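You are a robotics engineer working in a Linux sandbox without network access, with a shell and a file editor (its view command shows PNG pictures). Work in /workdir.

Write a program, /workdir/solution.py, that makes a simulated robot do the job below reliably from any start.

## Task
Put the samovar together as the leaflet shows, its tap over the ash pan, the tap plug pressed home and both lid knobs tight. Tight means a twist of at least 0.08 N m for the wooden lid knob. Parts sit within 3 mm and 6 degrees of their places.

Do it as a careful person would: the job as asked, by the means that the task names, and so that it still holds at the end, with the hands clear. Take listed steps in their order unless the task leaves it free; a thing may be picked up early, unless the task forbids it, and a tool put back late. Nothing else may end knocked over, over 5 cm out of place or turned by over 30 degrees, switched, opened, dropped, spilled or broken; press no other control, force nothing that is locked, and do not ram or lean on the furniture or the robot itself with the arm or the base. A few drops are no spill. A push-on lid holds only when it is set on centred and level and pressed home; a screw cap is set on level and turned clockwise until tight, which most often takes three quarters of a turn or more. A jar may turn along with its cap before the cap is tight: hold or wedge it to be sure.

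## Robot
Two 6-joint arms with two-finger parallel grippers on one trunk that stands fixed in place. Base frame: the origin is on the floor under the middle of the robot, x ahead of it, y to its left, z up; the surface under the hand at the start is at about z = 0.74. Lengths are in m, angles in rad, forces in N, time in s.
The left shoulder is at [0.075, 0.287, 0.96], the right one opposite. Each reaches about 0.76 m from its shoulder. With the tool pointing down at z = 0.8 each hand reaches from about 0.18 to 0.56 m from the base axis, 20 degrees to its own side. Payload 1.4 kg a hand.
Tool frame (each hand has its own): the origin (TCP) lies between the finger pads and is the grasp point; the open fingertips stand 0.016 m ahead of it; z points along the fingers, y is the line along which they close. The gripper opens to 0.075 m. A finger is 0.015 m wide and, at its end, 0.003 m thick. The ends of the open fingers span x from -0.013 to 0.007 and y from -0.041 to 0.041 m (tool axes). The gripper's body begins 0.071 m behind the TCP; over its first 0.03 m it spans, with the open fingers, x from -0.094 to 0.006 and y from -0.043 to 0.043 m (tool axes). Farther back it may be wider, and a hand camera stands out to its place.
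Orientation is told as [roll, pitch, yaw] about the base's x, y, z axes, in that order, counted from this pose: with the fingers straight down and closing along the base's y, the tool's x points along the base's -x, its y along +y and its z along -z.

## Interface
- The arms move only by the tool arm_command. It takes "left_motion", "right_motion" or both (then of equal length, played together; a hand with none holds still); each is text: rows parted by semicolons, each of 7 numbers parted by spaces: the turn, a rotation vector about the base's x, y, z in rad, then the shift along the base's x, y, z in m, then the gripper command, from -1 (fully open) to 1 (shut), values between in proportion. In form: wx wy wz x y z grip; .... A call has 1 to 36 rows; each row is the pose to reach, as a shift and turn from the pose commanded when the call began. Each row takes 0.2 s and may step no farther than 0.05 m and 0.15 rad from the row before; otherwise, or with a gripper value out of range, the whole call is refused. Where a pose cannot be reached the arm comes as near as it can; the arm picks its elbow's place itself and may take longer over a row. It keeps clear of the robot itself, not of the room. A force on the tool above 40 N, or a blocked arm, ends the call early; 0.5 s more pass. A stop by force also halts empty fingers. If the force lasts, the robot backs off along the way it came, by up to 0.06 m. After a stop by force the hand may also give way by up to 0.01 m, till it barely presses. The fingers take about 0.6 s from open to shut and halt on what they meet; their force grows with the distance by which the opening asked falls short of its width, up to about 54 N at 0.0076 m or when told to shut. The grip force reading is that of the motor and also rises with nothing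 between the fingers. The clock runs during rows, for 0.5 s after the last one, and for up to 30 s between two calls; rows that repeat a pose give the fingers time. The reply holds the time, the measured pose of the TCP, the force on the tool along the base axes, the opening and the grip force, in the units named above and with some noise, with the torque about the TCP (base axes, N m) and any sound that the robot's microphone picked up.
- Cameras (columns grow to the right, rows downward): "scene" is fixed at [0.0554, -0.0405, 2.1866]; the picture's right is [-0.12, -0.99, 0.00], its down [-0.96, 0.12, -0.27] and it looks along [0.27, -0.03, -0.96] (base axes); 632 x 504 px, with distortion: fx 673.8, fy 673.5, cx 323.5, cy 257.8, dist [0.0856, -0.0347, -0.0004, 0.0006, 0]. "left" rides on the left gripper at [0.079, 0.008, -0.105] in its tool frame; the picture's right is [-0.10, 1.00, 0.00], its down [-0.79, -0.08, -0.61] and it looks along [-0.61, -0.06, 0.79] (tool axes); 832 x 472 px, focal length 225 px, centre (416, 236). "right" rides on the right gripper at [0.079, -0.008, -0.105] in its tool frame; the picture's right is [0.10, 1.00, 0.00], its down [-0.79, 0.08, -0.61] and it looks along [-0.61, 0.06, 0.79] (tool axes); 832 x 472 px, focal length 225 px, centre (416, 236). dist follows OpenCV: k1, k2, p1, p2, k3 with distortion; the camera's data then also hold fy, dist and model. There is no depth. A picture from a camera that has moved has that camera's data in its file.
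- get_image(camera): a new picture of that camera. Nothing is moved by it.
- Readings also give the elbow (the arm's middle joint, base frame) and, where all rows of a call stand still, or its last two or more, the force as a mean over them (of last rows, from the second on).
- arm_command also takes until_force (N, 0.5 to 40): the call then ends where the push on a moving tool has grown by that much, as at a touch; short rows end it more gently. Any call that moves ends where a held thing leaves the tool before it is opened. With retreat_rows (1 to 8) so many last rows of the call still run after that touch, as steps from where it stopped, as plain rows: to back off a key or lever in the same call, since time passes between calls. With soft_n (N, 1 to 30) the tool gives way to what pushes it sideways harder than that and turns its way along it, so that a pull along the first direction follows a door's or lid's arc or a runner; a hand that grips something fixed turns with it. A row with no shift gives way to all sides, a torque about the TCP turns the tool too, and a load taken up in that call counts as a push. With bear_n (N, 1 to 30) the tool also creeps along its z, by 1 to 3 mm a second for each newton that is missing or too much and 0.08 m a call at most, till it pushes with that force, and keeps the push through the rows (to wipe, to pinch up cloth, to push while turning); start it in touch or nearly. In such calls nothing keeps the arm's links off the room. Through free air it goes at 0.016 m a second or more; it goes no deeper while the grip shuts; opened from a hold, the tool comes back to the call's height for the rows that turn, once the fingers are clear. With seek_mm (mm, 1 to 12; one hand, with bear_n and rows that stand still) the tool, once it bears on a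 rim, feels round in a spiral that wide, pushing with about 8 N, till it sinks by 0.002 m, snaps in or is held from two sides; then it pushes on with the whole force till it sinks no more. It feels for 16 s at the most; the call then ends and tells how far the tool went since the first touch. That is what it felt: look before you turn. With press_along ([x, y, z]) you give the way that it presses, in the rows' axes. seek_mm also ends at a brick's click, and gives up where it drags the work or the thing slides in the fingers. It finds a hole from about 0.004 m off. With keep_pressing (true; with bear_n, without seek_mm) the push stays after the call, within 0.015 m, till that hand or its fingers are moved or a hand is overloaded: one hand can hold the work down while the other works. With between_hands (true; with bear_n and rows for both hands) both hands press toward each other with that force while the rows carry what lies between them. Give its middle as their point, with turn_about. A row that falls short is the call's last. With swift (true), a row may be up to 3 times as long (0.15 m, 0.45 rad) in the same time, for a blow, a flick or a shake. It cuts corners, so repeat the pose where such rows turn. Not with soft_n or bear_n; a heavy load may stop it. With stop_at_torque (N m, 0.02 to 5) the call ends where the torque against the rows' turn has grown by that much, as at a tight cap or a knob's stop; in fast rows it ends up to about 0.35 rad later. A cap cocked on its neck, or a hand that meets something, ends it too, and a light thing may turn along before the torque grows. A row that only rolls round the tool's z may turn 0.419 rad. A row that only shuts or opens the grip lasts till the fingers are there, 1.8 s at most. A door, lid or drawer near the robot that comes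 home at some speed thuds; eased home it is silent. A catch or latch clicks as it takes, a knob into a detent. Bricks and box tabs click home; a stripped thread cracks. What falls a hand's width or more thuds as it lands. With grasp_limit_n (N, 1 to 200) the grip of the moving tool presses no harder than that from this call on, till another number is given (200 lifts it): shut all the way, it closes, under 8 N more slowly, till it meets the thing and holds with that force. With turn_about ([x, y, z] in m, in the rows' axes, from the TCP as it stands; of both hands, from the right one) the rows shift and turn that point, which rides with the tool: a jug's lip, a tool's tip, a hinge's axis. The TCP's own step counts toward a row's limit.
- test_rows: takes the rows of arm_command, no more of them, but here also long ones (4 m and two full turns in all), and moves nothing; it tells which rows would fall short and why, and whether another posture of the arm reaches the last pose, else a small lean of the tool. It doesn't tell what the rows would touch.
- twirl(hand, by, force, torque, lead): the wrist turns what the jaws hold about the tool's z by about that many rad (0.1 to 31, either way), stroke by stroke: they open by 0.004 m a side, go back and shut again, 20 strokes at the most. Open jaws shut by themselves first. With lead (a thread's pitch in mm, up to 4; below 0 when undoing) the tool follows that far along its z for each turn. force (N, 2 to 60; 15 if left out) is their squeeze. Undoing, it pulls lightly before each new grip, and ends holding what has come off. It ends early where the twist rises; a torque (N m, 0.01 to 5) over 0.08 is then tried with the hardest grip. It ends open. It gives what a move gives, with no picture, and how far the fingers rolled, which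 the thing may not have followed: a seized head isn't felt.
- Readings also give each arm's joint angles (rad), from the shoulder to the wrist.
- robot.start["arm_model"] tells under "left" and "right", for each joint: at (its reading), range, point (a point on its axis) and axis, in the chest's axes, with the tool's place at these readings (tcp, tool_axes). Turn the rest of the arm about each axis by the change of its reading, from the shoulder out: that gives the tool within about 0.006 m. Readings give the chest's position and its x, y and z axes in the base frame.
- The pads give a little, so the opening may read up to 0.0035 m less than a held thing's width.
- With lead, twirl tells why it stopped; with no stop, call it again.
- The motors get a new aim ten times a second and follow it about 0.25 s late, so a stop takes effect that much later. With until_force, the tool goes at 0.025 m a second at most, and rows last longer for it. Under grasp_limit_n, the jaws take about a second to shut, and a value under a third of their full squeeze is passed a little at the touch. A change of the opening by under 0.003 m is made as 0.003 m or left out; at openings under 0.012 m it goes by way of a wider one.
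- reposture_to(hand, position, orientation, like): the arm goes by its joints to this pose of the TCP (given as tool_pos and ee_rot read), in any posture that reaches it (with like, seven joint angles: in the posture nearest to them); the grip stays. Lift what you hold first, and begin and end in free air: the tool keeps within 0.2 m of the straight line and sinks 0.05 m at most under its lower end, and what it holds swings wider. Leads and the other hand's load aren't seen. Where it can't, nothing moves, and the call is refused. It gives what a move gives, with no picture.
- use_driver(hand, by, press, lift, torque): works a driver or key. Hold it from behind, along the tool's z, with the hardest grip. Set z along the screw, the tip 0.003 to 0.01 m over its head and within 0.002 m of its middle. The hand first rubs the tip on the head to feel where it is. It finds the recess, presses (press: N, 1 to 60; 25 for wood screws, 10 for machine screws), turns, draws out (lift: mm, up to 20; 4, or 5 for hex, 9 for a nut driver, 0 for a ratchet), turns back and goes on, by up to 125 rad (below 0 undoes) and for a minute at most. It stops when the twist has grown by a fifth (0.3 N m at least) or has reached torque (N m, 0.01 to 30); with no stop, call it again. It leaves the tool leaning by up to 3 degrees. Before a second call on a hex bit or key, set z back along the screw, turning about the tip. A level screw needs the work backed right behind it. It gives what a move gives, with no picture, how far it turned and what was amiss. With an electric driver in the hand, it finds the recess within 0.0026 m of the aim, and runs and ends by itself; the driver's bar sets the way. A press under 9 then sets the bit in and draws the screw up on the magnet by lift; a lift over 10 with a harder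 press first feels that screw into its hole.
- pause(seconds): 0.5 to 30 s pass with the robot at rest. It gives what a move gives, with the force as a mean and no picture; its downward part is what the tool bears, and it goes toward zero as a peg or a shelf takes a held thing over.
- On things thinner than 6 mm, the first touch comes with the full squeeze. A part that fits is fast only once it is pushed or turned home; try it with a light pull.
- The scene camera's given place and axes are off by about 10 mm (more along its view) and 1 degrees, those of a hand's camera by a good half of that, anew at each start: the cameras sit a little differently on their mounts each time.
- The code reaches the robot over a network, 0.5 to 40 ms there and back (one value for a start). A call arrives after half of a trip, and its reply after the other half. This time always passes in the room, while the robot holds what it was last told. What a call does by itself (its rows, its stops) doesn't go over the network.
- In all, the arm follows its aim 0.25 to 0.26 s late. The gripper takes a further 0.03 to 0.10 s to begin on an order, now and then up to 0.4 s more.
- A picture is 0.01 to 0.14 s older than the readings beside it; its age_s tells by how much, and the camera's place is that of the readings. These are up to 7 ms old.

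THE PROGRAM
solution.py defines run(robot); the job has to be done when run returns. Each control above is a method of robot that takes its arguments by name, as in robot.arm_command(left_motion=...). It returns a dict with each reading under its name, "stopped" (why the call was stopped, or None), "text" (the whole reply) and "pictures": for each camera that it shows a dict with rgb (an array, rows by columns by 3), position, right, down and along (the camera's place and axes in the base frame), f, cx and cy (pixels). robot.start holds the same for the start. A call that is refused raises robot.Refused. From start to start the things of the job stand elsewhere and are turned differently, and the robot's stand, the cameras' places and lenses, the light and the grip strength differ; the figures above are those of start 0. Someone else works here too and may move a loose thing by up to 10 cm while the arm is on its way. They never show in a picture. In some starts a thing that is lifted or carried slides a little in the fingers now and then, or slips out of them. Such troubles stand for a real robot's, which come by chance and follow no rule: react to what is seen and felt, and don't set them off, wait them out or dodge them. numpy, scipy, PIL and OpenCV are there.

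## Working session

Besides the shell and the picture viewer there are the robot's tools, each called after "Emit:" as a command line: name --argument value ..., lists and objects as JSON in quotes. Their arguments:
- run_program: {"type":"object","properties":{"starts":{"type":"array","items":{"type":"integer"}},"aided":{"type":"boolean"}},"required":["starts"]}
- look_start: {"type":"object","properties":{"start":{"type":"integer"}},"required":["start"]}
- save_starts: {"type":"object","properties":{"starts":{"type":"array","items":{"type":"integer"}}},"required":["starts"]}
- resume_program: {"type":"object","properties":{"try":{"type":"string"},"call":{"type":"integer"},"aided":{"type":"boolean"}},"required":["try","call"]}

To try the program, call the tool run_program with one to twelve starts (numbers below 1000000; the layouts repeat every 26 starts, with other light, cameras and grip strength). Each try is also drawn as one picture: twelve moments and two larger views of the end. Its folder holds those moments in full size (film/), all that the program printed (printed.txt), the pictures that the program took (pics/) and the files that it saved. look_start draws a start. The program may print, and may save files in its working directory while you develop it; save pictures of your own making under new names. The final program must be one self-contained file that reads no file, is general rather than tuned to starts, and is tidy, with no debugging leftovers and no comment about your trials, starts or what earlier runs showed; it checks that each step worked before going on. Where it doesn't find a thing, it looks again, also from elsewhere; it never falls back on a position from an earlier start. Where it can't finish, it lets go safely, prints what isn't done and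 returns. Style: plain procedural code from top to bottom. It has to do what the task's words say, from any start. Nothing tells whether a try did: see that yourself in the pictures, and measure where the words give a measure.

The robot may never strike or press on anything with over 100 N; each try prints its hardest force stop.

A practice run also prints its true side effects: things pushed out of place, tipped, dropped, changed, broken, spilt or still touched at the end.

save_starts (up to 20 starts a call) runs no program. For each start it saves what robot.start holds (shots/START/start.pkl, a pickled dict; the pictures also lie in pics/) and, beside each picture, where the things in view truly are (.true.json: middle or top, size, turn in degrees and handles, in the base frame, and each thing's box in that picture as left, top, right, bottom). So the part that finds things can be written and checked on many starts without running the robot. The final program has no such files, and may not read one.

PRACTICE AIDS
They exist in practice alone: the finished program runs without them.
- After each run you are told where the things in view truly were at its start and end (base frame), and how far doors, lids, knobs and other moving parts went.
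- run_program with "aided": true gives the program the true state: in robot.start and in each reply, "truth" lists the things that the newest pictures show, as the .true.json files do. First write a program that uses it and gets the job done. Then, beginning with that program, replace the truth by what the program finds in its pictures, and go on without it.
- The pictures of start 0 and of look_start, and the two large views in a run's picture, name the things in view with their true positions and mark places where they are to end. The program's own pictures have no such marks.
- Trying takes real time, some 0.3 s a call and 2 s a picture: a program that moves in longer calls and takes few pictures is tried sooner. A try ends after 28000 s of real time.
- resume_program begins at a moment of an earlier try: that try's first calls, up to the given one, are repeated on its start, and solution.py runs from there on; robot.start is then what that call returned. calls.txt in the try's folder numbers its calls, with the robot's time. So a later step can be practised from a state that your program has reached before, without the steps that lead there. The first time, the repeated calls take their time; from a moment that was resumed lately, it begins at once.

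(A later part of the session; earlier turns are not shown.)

Emit:
run_program --starts '[0,1,2,3,4,5,6,7,8,9,13,17]' --aided true

```text
start 0: the program ran to its end; ended at 436 s after 233 calls; force stops 0; side effects: none; picture: runs/031_start0/film.png
truly, at the start (base frame, m): samovar firebox middle [0.51, -0.035, 0.768], turned -98.0 degrees; ash pan middle [0.306, -0.049, 0.752], turned -87.0 degrees; fire grate middle [0.363, 0.367, 0.75], turned -149.0 degrees; brass boiler middle [0.623, 0.202, 0.826], turned -94.0 degrees; boiler lid middle [0.538, -0.219, 0.751], turned 94.0 degrees; teapot crown middle [0.321, -0.151, 0.759], turned -98.0 degrees; enamel teapot middle [0.459, -0.499, 0.778], turned -99.0 degrees; tea strainer middle [0.274, -0.442, 0.756], turned 140.0 degrees; enamel teapot lid middle [0.407, -0.291, 0.754], turned -91.0 degrees; tap plug middle [0.392, 0.201, 0.769], turned -119.0 degrees; wooden lid knob middle [0.29, 0.215, 0.751], turned 28.0 degrees; wooden lid knob middle [0.307, 0.093, 0.751], turned 18.0 degrees; key block middle [0.392, 0.201, 0.748], turned -119.0 degrees
truly, at the end (base frame, m): samovar firebox middle [0.51, -0.035, 0.768], turned -98.0 degrees; ash pan middle [0.306, -0.049, 0.752], turned -87.0 degrees; fire grate middle [0.363, 0.367, 0.75], turned -149.0 degrees; brass boiler middle [0.623, 0.202, 0.826], turned -94.0 degrees; boiler lid middle [0.538, -0.219, 0.751], turned 94.0 degrees; teapot crown middle [0.516, 0.459, 0.759], turned -118.0 degrees; enamel teapot middle [0.477, -0.552, 0.778], turned -98.0 degrees; tea strainer middle [0.274, -0.442, 0.756], turned 140.0 degrees; enamel teapot lid middle [0.477, -0.379, 0.754], turned 39.0 degrees; tap plug middle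 [0.392, 0.201, 0.769], turned -119.0 degrees; wooden lid knob middle [0.515, 0.299, 0.751], turned 65.0 degrees; wooden lid knob middle [0.307, 0.093, 0.751], turned 18.0 degrees; key block middle [0.392, 0.201, 0.748], turned -119.0 degrees
['crown', 'cap', 'knob 2']
Trying again, since test drop.
crown tilt 0
Trying again, since test drop.
cap tilt 0
Trying again, since test drop.
Trying again, since the fingers missed the knob 2.
knob 2 tilt 0
done 0 off:
calls 233 time 435.8 cpu 62

start 1: the program ran to its end; ended at 329 s after 152 calls; force stops 0; side effects: none; picture: runs/031_start1/film.png
truly, at the start (base frame, m): samovar firebox middle [0.598, 0.042, 0.768], turned -175.0 degrees; ash pan middle [0.353, 0.145, 0.752], turned -134.0 degrees; fire grate middle [0.526, 0.382, 0.75], turned -101.0 degrees; brass boiler middle [0.7, 0.339, 0.826], turned 97.0 degrees; boiler lid middle [0.547, -0.202, 0.751], turned 87.0 degrees; teapot crown middle [0.396, 0.0, 0.759], turned 160.0 degrees; enamel teapot middle [0.509, -0.436, 0.778], turned 2.0 degrees; tea strainer middle [0.337, -0.113, 0.756], turned 120.0 degrees; enamel teapot lid middle [0.364, -0.377, 0.754], turned 68.0 degrees; tap plug middle [0.54, 0.283, 0.769], turned -67.0 degrees; wooden lid knob middle [0.283, 0.035, 0.751], turned 171.0 degrees; wooden lid knob middle [0.304, 0.361, 0.751], turned -118.0 degrees; key block middle [0.54, 0.283, 0.748], turned -67.0 degrees
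truly, at the end (base frame, m): samovar firebox middle [0.598, 0.042, 0.768], turned -175.0 degrees; ash pan middle [0.353, 0.145, 0.752], turned -134.0 degrees; fire grate middle [0.526, 0.382, 0.75], turned -101.0 degrees; brass boiler middle [0.7, 0.339, 0.826], turned 97.0 degrees; boiler lid middle [0.547, -0.202, 0.751], turned 87.0 degrees; teapot crown middle [0.396, 0.0, 0.759], turned 160.0 degrees; enamel teapot middle [0.514, -0.412, 0.778], turned -60.0 degrees; tea strainer middle [0.337, -0.113, 0.756], turned 120.0 degrees; enamel teapot lid middle [0.364, -0.377, 0.754], turned 68.0 degrees; tap plug middle [0.54, 0.283, 0.769], turned -67.0 degrees; wooden lid knob middle [0.283, 0.035, 0.751], turned 171.0 degrees; wooden lid knob middle [0.427, 0.301, 0.751], turned -62.0 degrees; key block middle [0.54, 0.283, 0.748], turned -67.0 degrees
['teapot', 'knob 1']
Trying again, since test drop.
teapot tilt 0
Trying again, since test drop.
Trying again, since the knob 1 is not where it was.
knob 1 tilt 0
done 0 off:
calls 152 time 329.1 cpu 57

start 2: the program ran to its end; ended at 246 s after 124 calls; force stops 0; side effects: none; picture: runs/031_start2/film.png
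truly, at the start (base frame, m): samovar firebox middle [0.542, 0.034, 0.768], turned -153.0 degrees; ash pan middle [0.388, 0.063, 0.752], turned -11.0 degrees; fire grate middle [0.397, 0.238, 0.75], turned 41.0 degrees; brass boiler middle [0.683, 0.406, 0.826], turned 68.0 degrees; boiler lid middle [0.522, -0.17, 0.751], turned -171.0 degrees; teapot crown middle [0.286, -0.018, 0.759], turned 18.0 degrees; enamel teapot middle [0.499, -0.379, 0.778], turned 149.0 degrees; tea strainer middle [0.386, -0.2, 0.756], turned 69.0 degrees; enamel teapot lid middle [0.329, -0.364, 0.754], turned -136.0 degrees; tap plug middle [0.296, 0.217, 0.769], turned -59.0 degrees; wooden lid knob middle [0.244, 0.109, 0.751], turned 145.0 degrees; wooden lid knob middle [0.289, 0.435, 0.751], turned 135.0 degrees; key block middle [0.296, 0.217, 0.748], turned -59.0 degrees
truly, at the end (base frame, m): samovar firebox middle [0.542, 0.034, 0.768], turned -153.0 degrees; ash pan middle [0.388, 0.063, 0.752], turned -11.0 degrees; fire grate middle [0.397, 0.238, 0.75], turned 41.0 degrees; brass boiler middle [0.683, 0.406, 0.826], turned 68.0 degrees; boiler lid middle [0.522, -0.17, 0.751], turned -171.0 degrees; teapot crown middle [0.286, -0.018, 0.759], turned 18.0 degrees; enamel teapot middle [0.482, -0.423, 0.778], turned 120.0 degrees; tea strainer middle [0.386, -0.2, 0.756], turned 69.0 degrees; enamel teapot lid middle [0.329, -0.364, 0.754], turned -136.0 degrees; tap plug middle [0.296, 0.217, 0.769], turned -59.0 degrees; wooden lid knob middle [0.244, 0.109, 0.751], turned 145.0 degrees; wooden lid knob middle [0.329, 0.334, 0.751], turned 87.0 degrees; key block middle [0.296, 0.217, 0.748], turned -59.0 degrees
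['teapot', 'knob 1']
Trying again, since test drop.
teapot tilt 0
Trying again, since the knob 1 is not where it was.
Trying again, since test drop.
knob 1 tilt 0
done 0 off:
calls 124 time 246.1 cpu 46

start 3: the program ran to its end; ended at 288 s after 142 calls; force stops 0; side effects: none; picture: runs/031_start3/film.png
truly, at the start (base frame, m): samovar firebox middle [0.518, 0.07, 0.768], turned 13.0 degrees; ash pan middle [0.3, 0.165, 0.752], turned 140.0 degrees; fire grate middle [0.541, 0.557, 0.75], turned 77.0 degrees; brass boiler middle [0.503, 0.281, 0.826], turned -100.0 degrees; boiler lid middle [0.581, -0.164, 0.751], turned 179.0 degrees; teapot crown middle [0.372, -0.011, 0.759], turned 65.0 degrees; enamel teapot middle [0.497, -0.358, 0.778], turned 46.0 degrees; tea strainer middle [0.381, -0.211, 0.756], turned 111.0 degrees; enamel teapot lid middle [0.278, -0.018, 0.754], turned 96.0 degrees; tap plug middle [0.492, 0.432, 0.769], turned -80.0 degrees; wooden lid knob middle [0.398, 0.525, 0.751], turned 59.0 degrees; wooden lid knob middle [0.327, 0.288, 0.751], turned 150.0 degrees; key block middle [0.492, 0.432, 0.748], turned -80.0 degrees
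truly, at the end (base frame, m): samovar firebox middle [0.518, 0.07, 0.768], turned 13.0 degrees; ash pan middle [0.3, 0.165, 0.752], turned 140.0 degrees; fire grate middle [0.541, 0.557, 0.75], turned 77.0 degrees; brass boiler middle [0.503, 0.281, 0.826], turned -100.0 degrees; boiler lid middle [0.581, -0.164, 0.751], turned 179.0 degrees; teapot crown middle [0.372, -0.011, 0.759], turned 65.0 degrees; enamel teapot middle [0.522, -0.416, 0.778], turned -59.0 degrees; tea strainer middle [0.381, -0.211, 0.756], turned 111.0 degrees; enamel teapot lid middle [0.278, -0.018, 0.754], turned 96.0 degrees; tap plug middle [0.492, 0.432, 0.769], turned -80.0 degrees; wooden lid knob middle [0.398, 0.525, 0.751], turned 59.0 degrees; wooden lid knob middle [0.395, 0.422, 0.751], turned -158.0 degrees; key block middle [0.492, 0.432, 0.748], turned -80.0 degrees
['teapot', 'knob 1']
Trying again, since test drop.
teapot tilt 0
Trying again, since test drop.
knob 1 tilt 0
done 0 off:
calls 142 time 287.7 cpu 53

start 4: the program ran to its end; ended at 557 s after 293 calls; force stops 1, the hardest at 40 N; side effects: none; picture: runs/031_start4/film.png
truly, at the start (base frame, m): samovar firebox middle [0.523, -0.111, 0.768], turned -103.0 degrees; ash pan middle [0.295, 0.153, 0.752], turned -145.0 degrees; fire grate middle [0.406, 0.384, 0.75], turned 119.0 degrees; brass boiler middle [0.564, 0.145, 0.826], turned -80.0 degrees; boiler lid middle [0.515, -0.306, 0.751], turned -8.0 degrees; teapot crown middle [0.374, 0.009, 0.759], turned -12.0 degrees; enamel teapot middle [0.522, -0.473, 0.778], turned 163.0 degrees; tea strainer middle [0.323, -0.195, 0.756], turned -143.0 degrees; enamel teapot lid middle [0.331, -0.449, 0.754], turned 76.0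 degrees; tap plug middle [0.342, 0.277, 0.769], turned -108.0 degrees; wooden lid knob middle [0.261, -0.087, 0.751], turned 115.0 degrees; wooden lid knob middle [0.283, 0.008, 0.751], turned -71.0 degrees; key block middle [0.342, 0.277, 0.748], turned -108.0 degrees
truly, at the end (base frame, m): 
['crown', 'cap', 'knob 2']
Trying again, since test drop.
Trying again, since no hand can get at the fallen crown.
Trying again, since no hand can get at the fallen crown.
Trying again, since no hand can get at the fallen crown.
Trying again, since no hand can get at the fallen crown.
Trying again, since no hand can get at the fallen crown.
Trying again, since no hand can get at the fallen crown.
FAILED crown 
crown tilt 0
Trying again, since test drop.
Trying again, since the right arm stopped in row 8 (right hand): the force on the tool passed its limit at 40 N (the readings are from after the stop).
cap tilt 0
Trying again, since test drop.
Trying again, since the fingers missed the knob 2.
Trying again, since the fingers missed the knob 2.
Trying again, since the knob 2 is not where it was.
knob 2 tilt 0
done 0 off:
calls 293 time 557.0 cpu 73

start 5: the program ran to its end; ended at 293 s after 156 calls; force stops 0; side effects: none; picture: runs/031_start5/film.png
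truly, at the start (base frame, m): samovar firebox middle [0.513, 0.044, 0.768], turned 4.0 degrees; ash pan middle [0.387, 0.243, 0.752], turned 141.0 degrees; fire grate middle [0.579, 0.508, 0.75], turned 32.0 degrees; brass boiler middle [0.625, 0.283, 0.826], turned -20.0 degrees; boiler lid middle [0.487, -0.173, 0.751], turned -27.0 degrees; teapot crown middle [0.318, -0.079, 0.759], turned 167.0 degrees; enamel teapot middle [0.541, -0.392, 0.778], turned 162.0 degrees; tea strainer middle [0.345, -0.286, 0.756], turned 180.0 degrees; enamel teapot lid middle [0.303, -0.204, 0.754], turned 145.0 degrees; tap plug middle [0.407, 0.417, 0.769], turned -101.0 degrees; wooden lid knob middle [0.333, 0.394, 0.751], turned -47.0 degrees; wooden lid knob middle [0.283, 0.317, 0.751], turned -56.0 degrees; key block middle [0.407, 0.417, 0.748], turned -101.0 degrees
truly, at the end (base frame, m): samovar firebox middle [0.513, 0.044, 0.768], turned 4.0 degrees; ash pan middle [0.387, 0.243, 0.752], turned 141.0 degrees; fire grate middle [0.481, 0.381, 0.75], turned -131.0 degrees; brass boiler middle [0.625, 0.283, 0.826], turned -20.0 degrees; boiler lid middle [0.487, -0.173, 0.751], turned -27.0 degrees; teapot crown middle [0.318, -0.079, 0.759], turned 167.0 degrees; enamel teapot middle [0.482, -0.412, 0.778], turned 31.0 degrees; tea strainer middle [0.404, -0.093, 0.756], turned 107.0 degrees; enamel teapot lid middle [0.303, -0.204, 0.754], turned 145.0 degrees; tap plug middle [0.407, 0.417, 0.769], turned -101.0 degrees; wooden lid knob middle [0.333, 0.394, 0.751], turned -47.0 degrees; wooden lid knob middle [0.283, 0.317, 0.751], turned -56.0 degrees; key block middle [0.407, 0.417, 0.748], turned -101.0 degrees; samovar leaflet middle [0.786, -0.262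, 0.873], turned -90.0 degrees
['strainer', 'grate', 'teapot']
Trying again, since test drop.
strainer tilt 0
Trying again, since test drop.
grate tilt 0
Trying again, since test drop.
teapot tilt 0
done 0 off:
calls 156 time 293.0 cpu 48

start 6: the program ran to its end; ended at 330 s after 164 calls; force stops 0; side effects: none; picture: runs/031_start6/film.png
truly, at the start (base frame, m): samovar firebox middle [0.558, 0.023, 0.768], turned 146.0 degrees; ash pan middle [0.287, 0.085, 0.752], turned 66.0 degrees; fire grate middle [0.614, 0.444, 0.75], turned -129.0 degrees; brass boiler middle [0.579, 0.27, 0.826], turned -78.0 degrees; boiler lid middle [0.54, -0.167, 0.751], turned 180.0 degrees; teapot crown middle [0.36, 0.24, 0.759], turned 175.0 degrees; enamel teapot middle [0.45, -0.414, 0.778], turned 135.0 degrees; tea strainer middle [0.324, -0.245, 0.756], turned 8.0 degrees; enamel teapot lid middle [0.361, -0.135, 0.754], turned 140.0 degrees; tap plug middle [0.328, 0.324, 0.769], turned -63.0 degrees; wooden lid knob middle [0.424, 0.12, 0.751], turned -65.0 degrees; wooden lid knob middle [0.49, 0.542, 0.751], turned -125.0 degrees; key block middle [0.328, 0.324, 0.748], turned -63.0 degrees
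truly, at the end (base frame, m): samovar firebox middle [0.558, 0.023, 0.768], turned 146.0 degrees; ash pan middle [0.287, 0.085, 0.752], turned 66.0 degrees; fire grate middle [0.614, 0.444, 0.75], turned -129.0 degrees; brass boiler middle [0.579, 0.27, 0.826], turned -78.0 degrees; boiler lid middle [0.54, -0.167, 0.751], turned 180.0 degrees; teapot crown middle [0.315, 0.452, 0.759], turned -118.0 degrees; enamel teapot middle [0.45, -0.414, 0.778], turned 135.0 degrees; tea strainer middle [0.324, -0.245, 0.756], turned 8.0 degrees; enamel teapot lid middle [0.398, -0.195, 0.754], turned -121.0 degrees; tap plug middle [0.328, 0.324, 0.769], turned -63.0 degrees; wooden lid knob middle [0.433, 0.297, 0.751], turned 44.0 degrees; key block middle [0.328, 0.324, 0.748], turned -63.0 degrees
['crown', 'cap', 'knob 2']
Trying again, since test drop.
crown tilt 0
Trying again, since test drop.
cap tilt 0
Trying again, since test drop.
knob 2 tilt 0
done 0 off:
calls 164 time 329.7 cpu 49

start 7: the program ran to its end; ended at 396 s after 244 calls; force stops 0; side effects: sam key is still touched; picture: runs/031_start7/film.png
truly, at the start (base frame, m): samovar firebox middle [0.549, 0.105, 0.768], turned -169.0 degrees; ash pan middle [0.407, 0.059, 0.752], turned 8.0 degrees; fire grate middle [0.308, 0.482, 0.75], turned -8.0 degrees; brass boiler middle [0.551, 0.311, 0.826], turned -94.0 degrees; boiler lid middle [0.607, -0.119, 0.751], turned -171.0 degrees; teapot crown middle [0.378, -0.075, 0.759], turned 78.0 degrees; enamel teapot middle [0.623, -0.329, 0.778], turned -64.0 degrees; tea strainer middle [0.36, -0.237, 0.756], turned 102.0 degrees; enamel teapot lid middle [0.491, -0.282, 0.754], turned 88.0 degrees; tap plug middle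 [0.37, 0.37, 0.769], turned -61.0 degrees; wooden lid knob middle [0.364, 0.21, 0.751], turned 159.0 degrees; wooden lid knob middle [0.326, 0.139, 0.751], turned -94.0 degrees; key block middle [0.37, 0.37, 0.748], turned -61.0 degrees
truly, at the end (base frame, m): samovar firebox middle [0.322, 0.12, 0.768], turned 179.0 degrees; ash pan middle [0.439, 0.454, 0.752], turned -151.0 degrees; fire grate middle [0.308, 0.482, 0.75], turned -8.0 degrees; brass boiler middle [0.322, 0.144, 0.87], turned 179.0 degrees; boiler lid middle [0.607, -0.119, 0.751], turned -171.0 degrees; teapot crown middle [0.378, -0.075, 0.759], turned 78.0 degrees; enamel teapot middle [0.623, -0.329, 0.778], turned -64.0 degrees; tea strainer middle [0.36, -0.237, 0.756], turned 102.0 degrees; enamel teapot lid middle [0.491, -0.282, 0.754], turned 88.0 degrees; tap plug middle [0.443, 0.337, 0.751], turned -38.0 degrees; wooden lid knob middle [0.437, 0.257, 0.751], turned 114.0 degrees; wooden lid knob middle [0.476, 0.218, 0.751], turned -139.0 degrees; key block middle [0.371, 0.37, 0.748], turned -61.0 degrees
['plug']
Trying again, since test drop.
Trying again, since the plug has been moved.
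Trying again, since the fingers missed the plug.
Trying again, since the fingers missed the plug.
Trying again, since the fingers missed the plug.
Trying again, since the fingers missed the plug.
Trying again, since the fingers missed the plug.
sert DEV.troubles < 7  # DEV
                                                           ^^^^^^^^^^^^^^^^
AssertionError

done 2 off:
calls 244 time 396.5 cpu 62

start 8: the program ran to its end; ended at 323 s after 159 calls; force stops 0; side effects: none; picture: runs/031_start8/film.png
truly, at the start (base frame, m): samovar firebox middle [0.546, 0.022, 0.768], turned 90.0 degrees; ash pan middle [0.295, 0.208, 0.752], turned -98.0 degrees; fire grate middle [0.515, 0.441, 0.75], turned -101.0 degrees; brass boiler middle [0.497, 0.231, 0.826], turned -85.0 degrees; boiler lid middle [0.529, -0.152, 0.751], turned 95.0 degrees; teapot crown middle [0.261, -0.256, 0.759], turned -77.0 degrees; enamel teapot middle [0.452, -0.387, 0.778], turned -61.0 degrees; tea strainer middle [0.399, -0.034, 0.756], turned 105.0 degrees; enamel teapot lid middle [0.403, -0.144, 0.754], turned 10.0 degrees; tap plug middle [0.382, 0.411, 0.769], turned -119.0 degrees; wooden lid knob middle [0.237, 0.123, 0.751], turned 80.0 degrees; wooden lid knob middle [0.255, 0.306, 0.751], turned -127.0 degrees; key block middle [0.382, 0.411, 0.748], turned -119.0 degrees
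truly, at the end (base frame, m): samovar firebox middle [0.546, 0.022, 0.768], turned 90.0 degrees; ash pan middle [0.295, 0.208, 0.752], turned -98.0 degrees; fire grate middle [0.544, 0.341, 0.75], turned 29.0 degrees; brass boiler middle [0.497, 0.231, 0.826], turned -85.0 degrees; boiler lid middle [0.53, -0.147, 0.751], turned 95.0 degrees; teapot crown middle [0.261, -0.256, 0.759], turned -77.0 degrees; enamel teapot middle [0.528, -0.419, 0.778], turned 59.0 degrees; tea strainer middle [0.282, -0.142, 0.756], turned -106.0 degrees; enamel teapot lid middle [0.403, -0.144, 0.754], turned 10.0 degrees; tap plug middle [0.382, 0.411, 0.769], turned -119.0 degrees; wooden lid knob middle [0.237, 0.123, 0.751], turned 80.0 degrees; wooden lid knob middle [0.255, 0.306, 0.751], turned -127.0 degrees; key block middle [0.382, 0.411, 0.748], turned -119.0 degrees; samovar leaflet middle [0.763, -0.164, 0.873], turned -94.0 degrees
['strainer', 'grate', 'teapot']
Trying again, since test drop.
strainer tilt 0
Trying again, since the grate is not where it was.
Trying again, since test drop.
Trying again, since no hand can bring the grate to its place.
Trying again, since no hand can bring the grate to its place.
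Trying again, since no hand can bring the grate to its place.
Trying again, since no hand can bring the grate to its place.
Trying again, since no hand can bring the grate to its place.
Trying again, since no hand can bring the grate to its place.
FAILED grate 
grate tilt 0
Trying again, since the right arm fell short.
teapot tilt 0
done 0 off:
calls 159 time 322.8 cpu 51

start 9: the program ran to its end; ended at 431 s after 202 calls; force stops 0; side effects: none; picture: runs/031_start9/film.png
truly, at the start (base frame, m): samovar firebox middle [0.519, -0.067, 0.768], turned 168.0 degrees; ash pan middle [0.372, -0.007, 0.752], turned 14.0 degrees; fire grate middle [0.53, 0.364, 0.75], turned 7.0 degrees; brass boiler middle [0.607, 0.154, 0.826], turned -84.0 degrees; boiler lid middle [0.646, -0.285, 0.751], turned 61.0 degrees; teapot crown middle [0.395, -0.203, 0.759], turned 146.0 degrees; enamel teapot middle [0.537, -0.485, 0.778], turned -33.0 degrees; tea strainer middle [0.377, -0.422, 0.756], turned 144.0 degrees; enamel teapot lid middle [0.483, -0.315, 0.754], turned 115.0 degrees; tap plug middle [0.451, 0.21, 0.769], turned -74.0 degrees; wooden lid knob middle [0.45, 0.06, 0.751], turned 3.0 degrees; wooden lid knob middle [0.39, 0.16, 0.751], turned 74.0 degrees; key block middle [0.451, 0.21, 0.748], turned -74.0 degrees
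truly, at the end (base frame, m): samovar firebox middle [0.519, -0.067, 0.768], turned 168.0 degrees; ash pan middle [0.372, -0.007, 0.752], turned 14.0 degrees; fire grate middle [0.53, 0.364, 0.75], turned 7.0 degrees; brass boiler middle [0.682, 0.108, 0.826], turned -84.0 degrees; boiler lid middle [0.646, -0.285, 0.751], turned 61.0 degrees; teapot crown middle [0.511, -0.164, 0.774], turned 108.0 degrees; enamel teapot middle [0.537, -0.485, 0.778], turned -33.0 degrees; tea strainer middle [0.377, -0.422, 0.756], turned 144.0 degrees; enamel teapot lid middle [0.396, -0.214, 0.754], turned -22.0 degrees; tap plug middle [0.451, 0.21, 0.769], turned -74.0 degrees; wooden lid knob middle [0.521, 0.472, 0.751], turned 56.0 degrees; key block middle [0.451, 0.21, 0.748], turned -74.0 degrees
['crown', 'cap', 'knob 2']
Trying again, since the right arm stopped in row 9 (right hand): the held thing left the tool.
Trying again, since no hand can get at the fallen crown.
Trying again, since no hand can get at the fallen crown.
Trying again, since no hand can get at the fallen crown.
Trying again, since no hand can get at the fallen crown.
Trying again, since no hand can get at the fallen crown.
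Trying again, since no hand can get at the fallen crown.
FAILED crown 
crown tilt 138
Trying again, since the right arm stopped in row 23 (right hand): the held thing left the tool.
cap tilt 0
Trying again, since test drop.
knob 2 tilt 0
done 0 off:
calls 202 time 431.1 cpu 64

start 13: the program ran to its end; ended at 394 s after 228 calls; force stops 0; side effects: none; picture: runs/031_start13/film.png
truly, at the start (base frame, m): samovar firebox middle [0.534, -0.012, 0.768], turned -89.0 degrees; ash pan middle [0.373, 0.145, 0.752], turned -31.0 degrees; fire grate middle [0.607, 0.432, 0.75], turned 65.0 degrees; brass boiler middle [0.556, 0.195, 0.826], turned -92.0 degrees; boiler lid middle [0.57, -0.181, 0.751], turned 106.0 degrees; teapot crown middle [0.385, -0.055, 0.759], turned -57.0 degrees; enamel teapot middle [0.536, -0.4, 0.778], turned 58.0 degrees; tea strainer middle [0.321, -0.367, 0.756], turned 3.0 degrees; enamel teapot lid middle [0.4, -0.299, 0.754], turned -178.0 degrees; tap plug middle [0.311, 0.272, 0.769], turned -126.0 degrees; wooden lid knob middle [0.416, 0.287, 0.751], turned 107.0 degrees; wooden lid knob middle [0.364, 0.37, 0.751], turned -120.0 degrees; key block middle [0.311, 0.272, 0.748], turned -126.0 degrees
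truly, at the end (base frame, m): samovar firebox middle [0.335, 0.044, 0.768], turned 165.0 degrees; ash pan middle [0.444, 0.457, 0.752], turned -60.0 degrees; fire grate middle [0.607, 0.432, 0.75], turned 65.0 degrees; brass boiler middle [0.342, 0.068, 0.87], turned 164.0 degrees; boiler lid middle [0.57, -0.181, 0.751], turned 106.0 degrees; teapot crown middle [0.404, -0.178, 0.759], turned -87.0 degrees; enamel teapot middle [0.536, -0.4, 0.778], turned 58.0 degrees; tea strainer middle [0.321, -0.367, 0.756], turned 3.0 degrees; enamel teapot lid middle [0.4, -0.299, 0.754], turned -178.0 degrees; tap plug middle [0.36, 0.134, 0.857], turned -17.0 degrees; wooden lid knob middle [0.416, 0.287, 0.751], turned 107.0 degrees; wooden lid knob middle [0.364, 0.37, 0.751], turned -120.0 degrees; key block middle [0.312, 0.272, 0.748], turned -126.0 degrees
['plug']
Trying again, since test drop.
Trying again, since the plug has to be held by its faces to be pressed.
done 3 off:
calls 228 time 394.2 cpu 60

start 17: the program ran to its end; ended at 687 s after 315 calls; force stops 0; side effects: none; picture: runs/031_start17/film.png
truly, at the start (base frame, m): samovar firebox middle [0.506, 0.115, 0.768], turned -63.0 degrees; ash pan middle [0.482, 0.388, 0.752], turned -87.0 degrees; fire grate middle [0.605, 0.593, 0.75], turned 173.0 degrees; brass boiler middle [0.689, 0.334, 0.826], turned -91.0 degrees; boiler lid middle [0.621, -0.067, 0.751], turned -168.0 degrees; teapot crown middle [0.373, -0.269, 0.759], turned -8.0 degrees; enamel teapot middle [0.552, -0.29, 0.778], turned -106.0 degrees; tea strainer middle [0.374, 0.052, 0.756], turned 161.0 degrees; enamel teapot lid middle [0.381, -0.112, 0.754], turned -15.0 degrees; tap plug middle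 [0.364, 0.346, 0.769], turned -91.0 degrees; wooden lid knob middle [0.428, 0.249, 0.751], turned 22.0 degrees; wooden lid knob middle [0.631, 0.509, 0.751], turned 35.0 degrees; key block middle [0.364, 0.346, 0.748], turned -91.0 degrees
truly, at the end (base frame, m): samovar firebox middle [0.506, 0.115, 0.768], turned -63.0 degrees; ash pan middle [0.482, 0.387, 0.752], turned -87.0 degrees; fire grate middle [0.44, -0.149, 0.75], turned -103.0 degrees; brass boiler middle [0.689, 0.334, 0.826], turned -91.0 degrees; boiler lid middle [0.621, -0.067, 0.751], turned -168.0 degrees; teapot crown middle [0.373, -0.269, 0.759], turned -8.0 degrees; enamel teapot middle [0.538, -0.538, 0.753], turned 45.0 degrees; tea strainer middle [0.484, 0.394, 0.769], turned -175.0 degrees; enamel teapot lid middle [0.381, -0.112, 0.754], turned -15.0 degrees; tap plug middle [0.364, 0.346, 0.769], turned -91.0 degrees; wooden lid knob middle [0.428, 0.249, 0.751], turned 22.0 degrees; wooden lid knob middle [0.631, 0.509, 0.751], turned 35.0 degrees; key block middle [0.364, 0.346, 0.748], turned -91.0 degrees
['strainer', 'grate', 'teapot']
Trying again, since test drop.
Trying again, since no hand can get at the fallen strainer.
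Trying again, since no hand can get at the fallen strainer.
Trying again, since no hand can get at the fallen strainer.
Trying again, since no hand can get at the fallen strainer.
Trying again, since no hand can get at the fallen strainer.
Trying again, since no hand can get at the fallen strainer.
FAILED strainer 
strainer tilt 80
Trying again, since test drop.
grate tilt 0
Trying again, since test drop.
Trying again, since the teapot was not found.
Trying again, since the teapot was not found.
Trying again, since the teapot was not found.
Trying again, since the teapot was not found.
Trying again, since the teapot was not found.
Trying again, since the teapot was not found.
FAILED teapot 
teapot tilt 27
done 0 off:
calls 315 time 687.1 cpu 125
```

```bash
cd /workdir/dev; ls; wc -l src/*.py; cat build.py; cat env.sh; cat n.sh; cat res.sh
```

```text
OB.pkl
ba0.py
ba1.py
ba2.py
bal.py
build.py
common.py
drop.py
drop1.py
dry.py
e1.py
ed.py
env.sh
ex1.py
ex2.py
ex3.py
ex4.py
exbase.py
g0.py
geo.py
h1.py
hand.pkl
harness.py
j1.py
j2.py
j3.py
j4.py
k1.py
k2.py
kin0.py
lagfit.py
lib0.py
mid.sh
mock.py
mock.sh
mv.py
n.sh
off1.py
old
par.json
res.sh
rp.py
rt.py
sc.py
shapes.py
sim0.py
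slot.py
slot2.py
src
src_030
sv.py
t1.py
t2.py
t3.py
t4.py
t5.py
v1.py
v2.py
   152 src/a_base.py
   140 src/b_shapes.py
   137 src/c_filter.py
   268 src/d_vision.py
   164 src/e_find.py
   275 src/f_motion.py
   128 src/g_survey.py
   301 src/h_plan.py
   503 src/i_handle.py
    96 src/z_run.py
  2164 total
import sys,glob,shutil,time,os
src=''.join(open(f).read() for f in sorted(glob.glob('/workdir/dev/src/[a-z]_*.py')))
if 'final' in sys.argv: src=''.join(l for l in src.splitlines(True) if '# DEV' not in l)
else:
    src+=open('/workdir/dev/harness.py').read()
    for f in sys.argv[1:]: src+=open(f).read()
    os.makedirs('/workdir/dev/old',exist_ok=True);keep='/workdir/dev/old/%d.py'%time.time();open(keep,'w').write(src)
    src+=f"spied_run = run\ndef run(robot):\n    open('source.txt', 'w').write({keep!r}); spied_run(robot)\n"
compile(src,'solution.py','exec');open('/workdir/solution.py','w').write(src);print(len(src.splitlines()),'lines')
export OMP_NUM_THREADS=1 OPENBLAS_NUM_THREADS=1 PYTHONPATH=$PYTHONPATH:/workdir/dev
# n.sh RUN FROM TO [regex to keep]
awk -v a=$2 -v b=$3 '$1>=a && $1<=b' /workdir/runs/${1/_/_start}/notes.txt | grep -E "^[0-9]+ [0-9]+ (${4:-[^t]})" | cut -d' ' -f1,3- | sed 's/\.0 / /g;s/\.0]/]/g' | cut -c1-200
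# res.sh RUN CALL [extra.py]
cat > /tmp/res.py <<X
DEV.n = $2
def begin(robot): vars(S).update(pickle.load(open('/workdir/runs/${1/_/_start}/state_$2.pkl', 'rb')), robot=robot, view={})
def survey(): pass
def compare(): pass
def choose_site(): return []
X
python build.py /tmp/res.py $3
```

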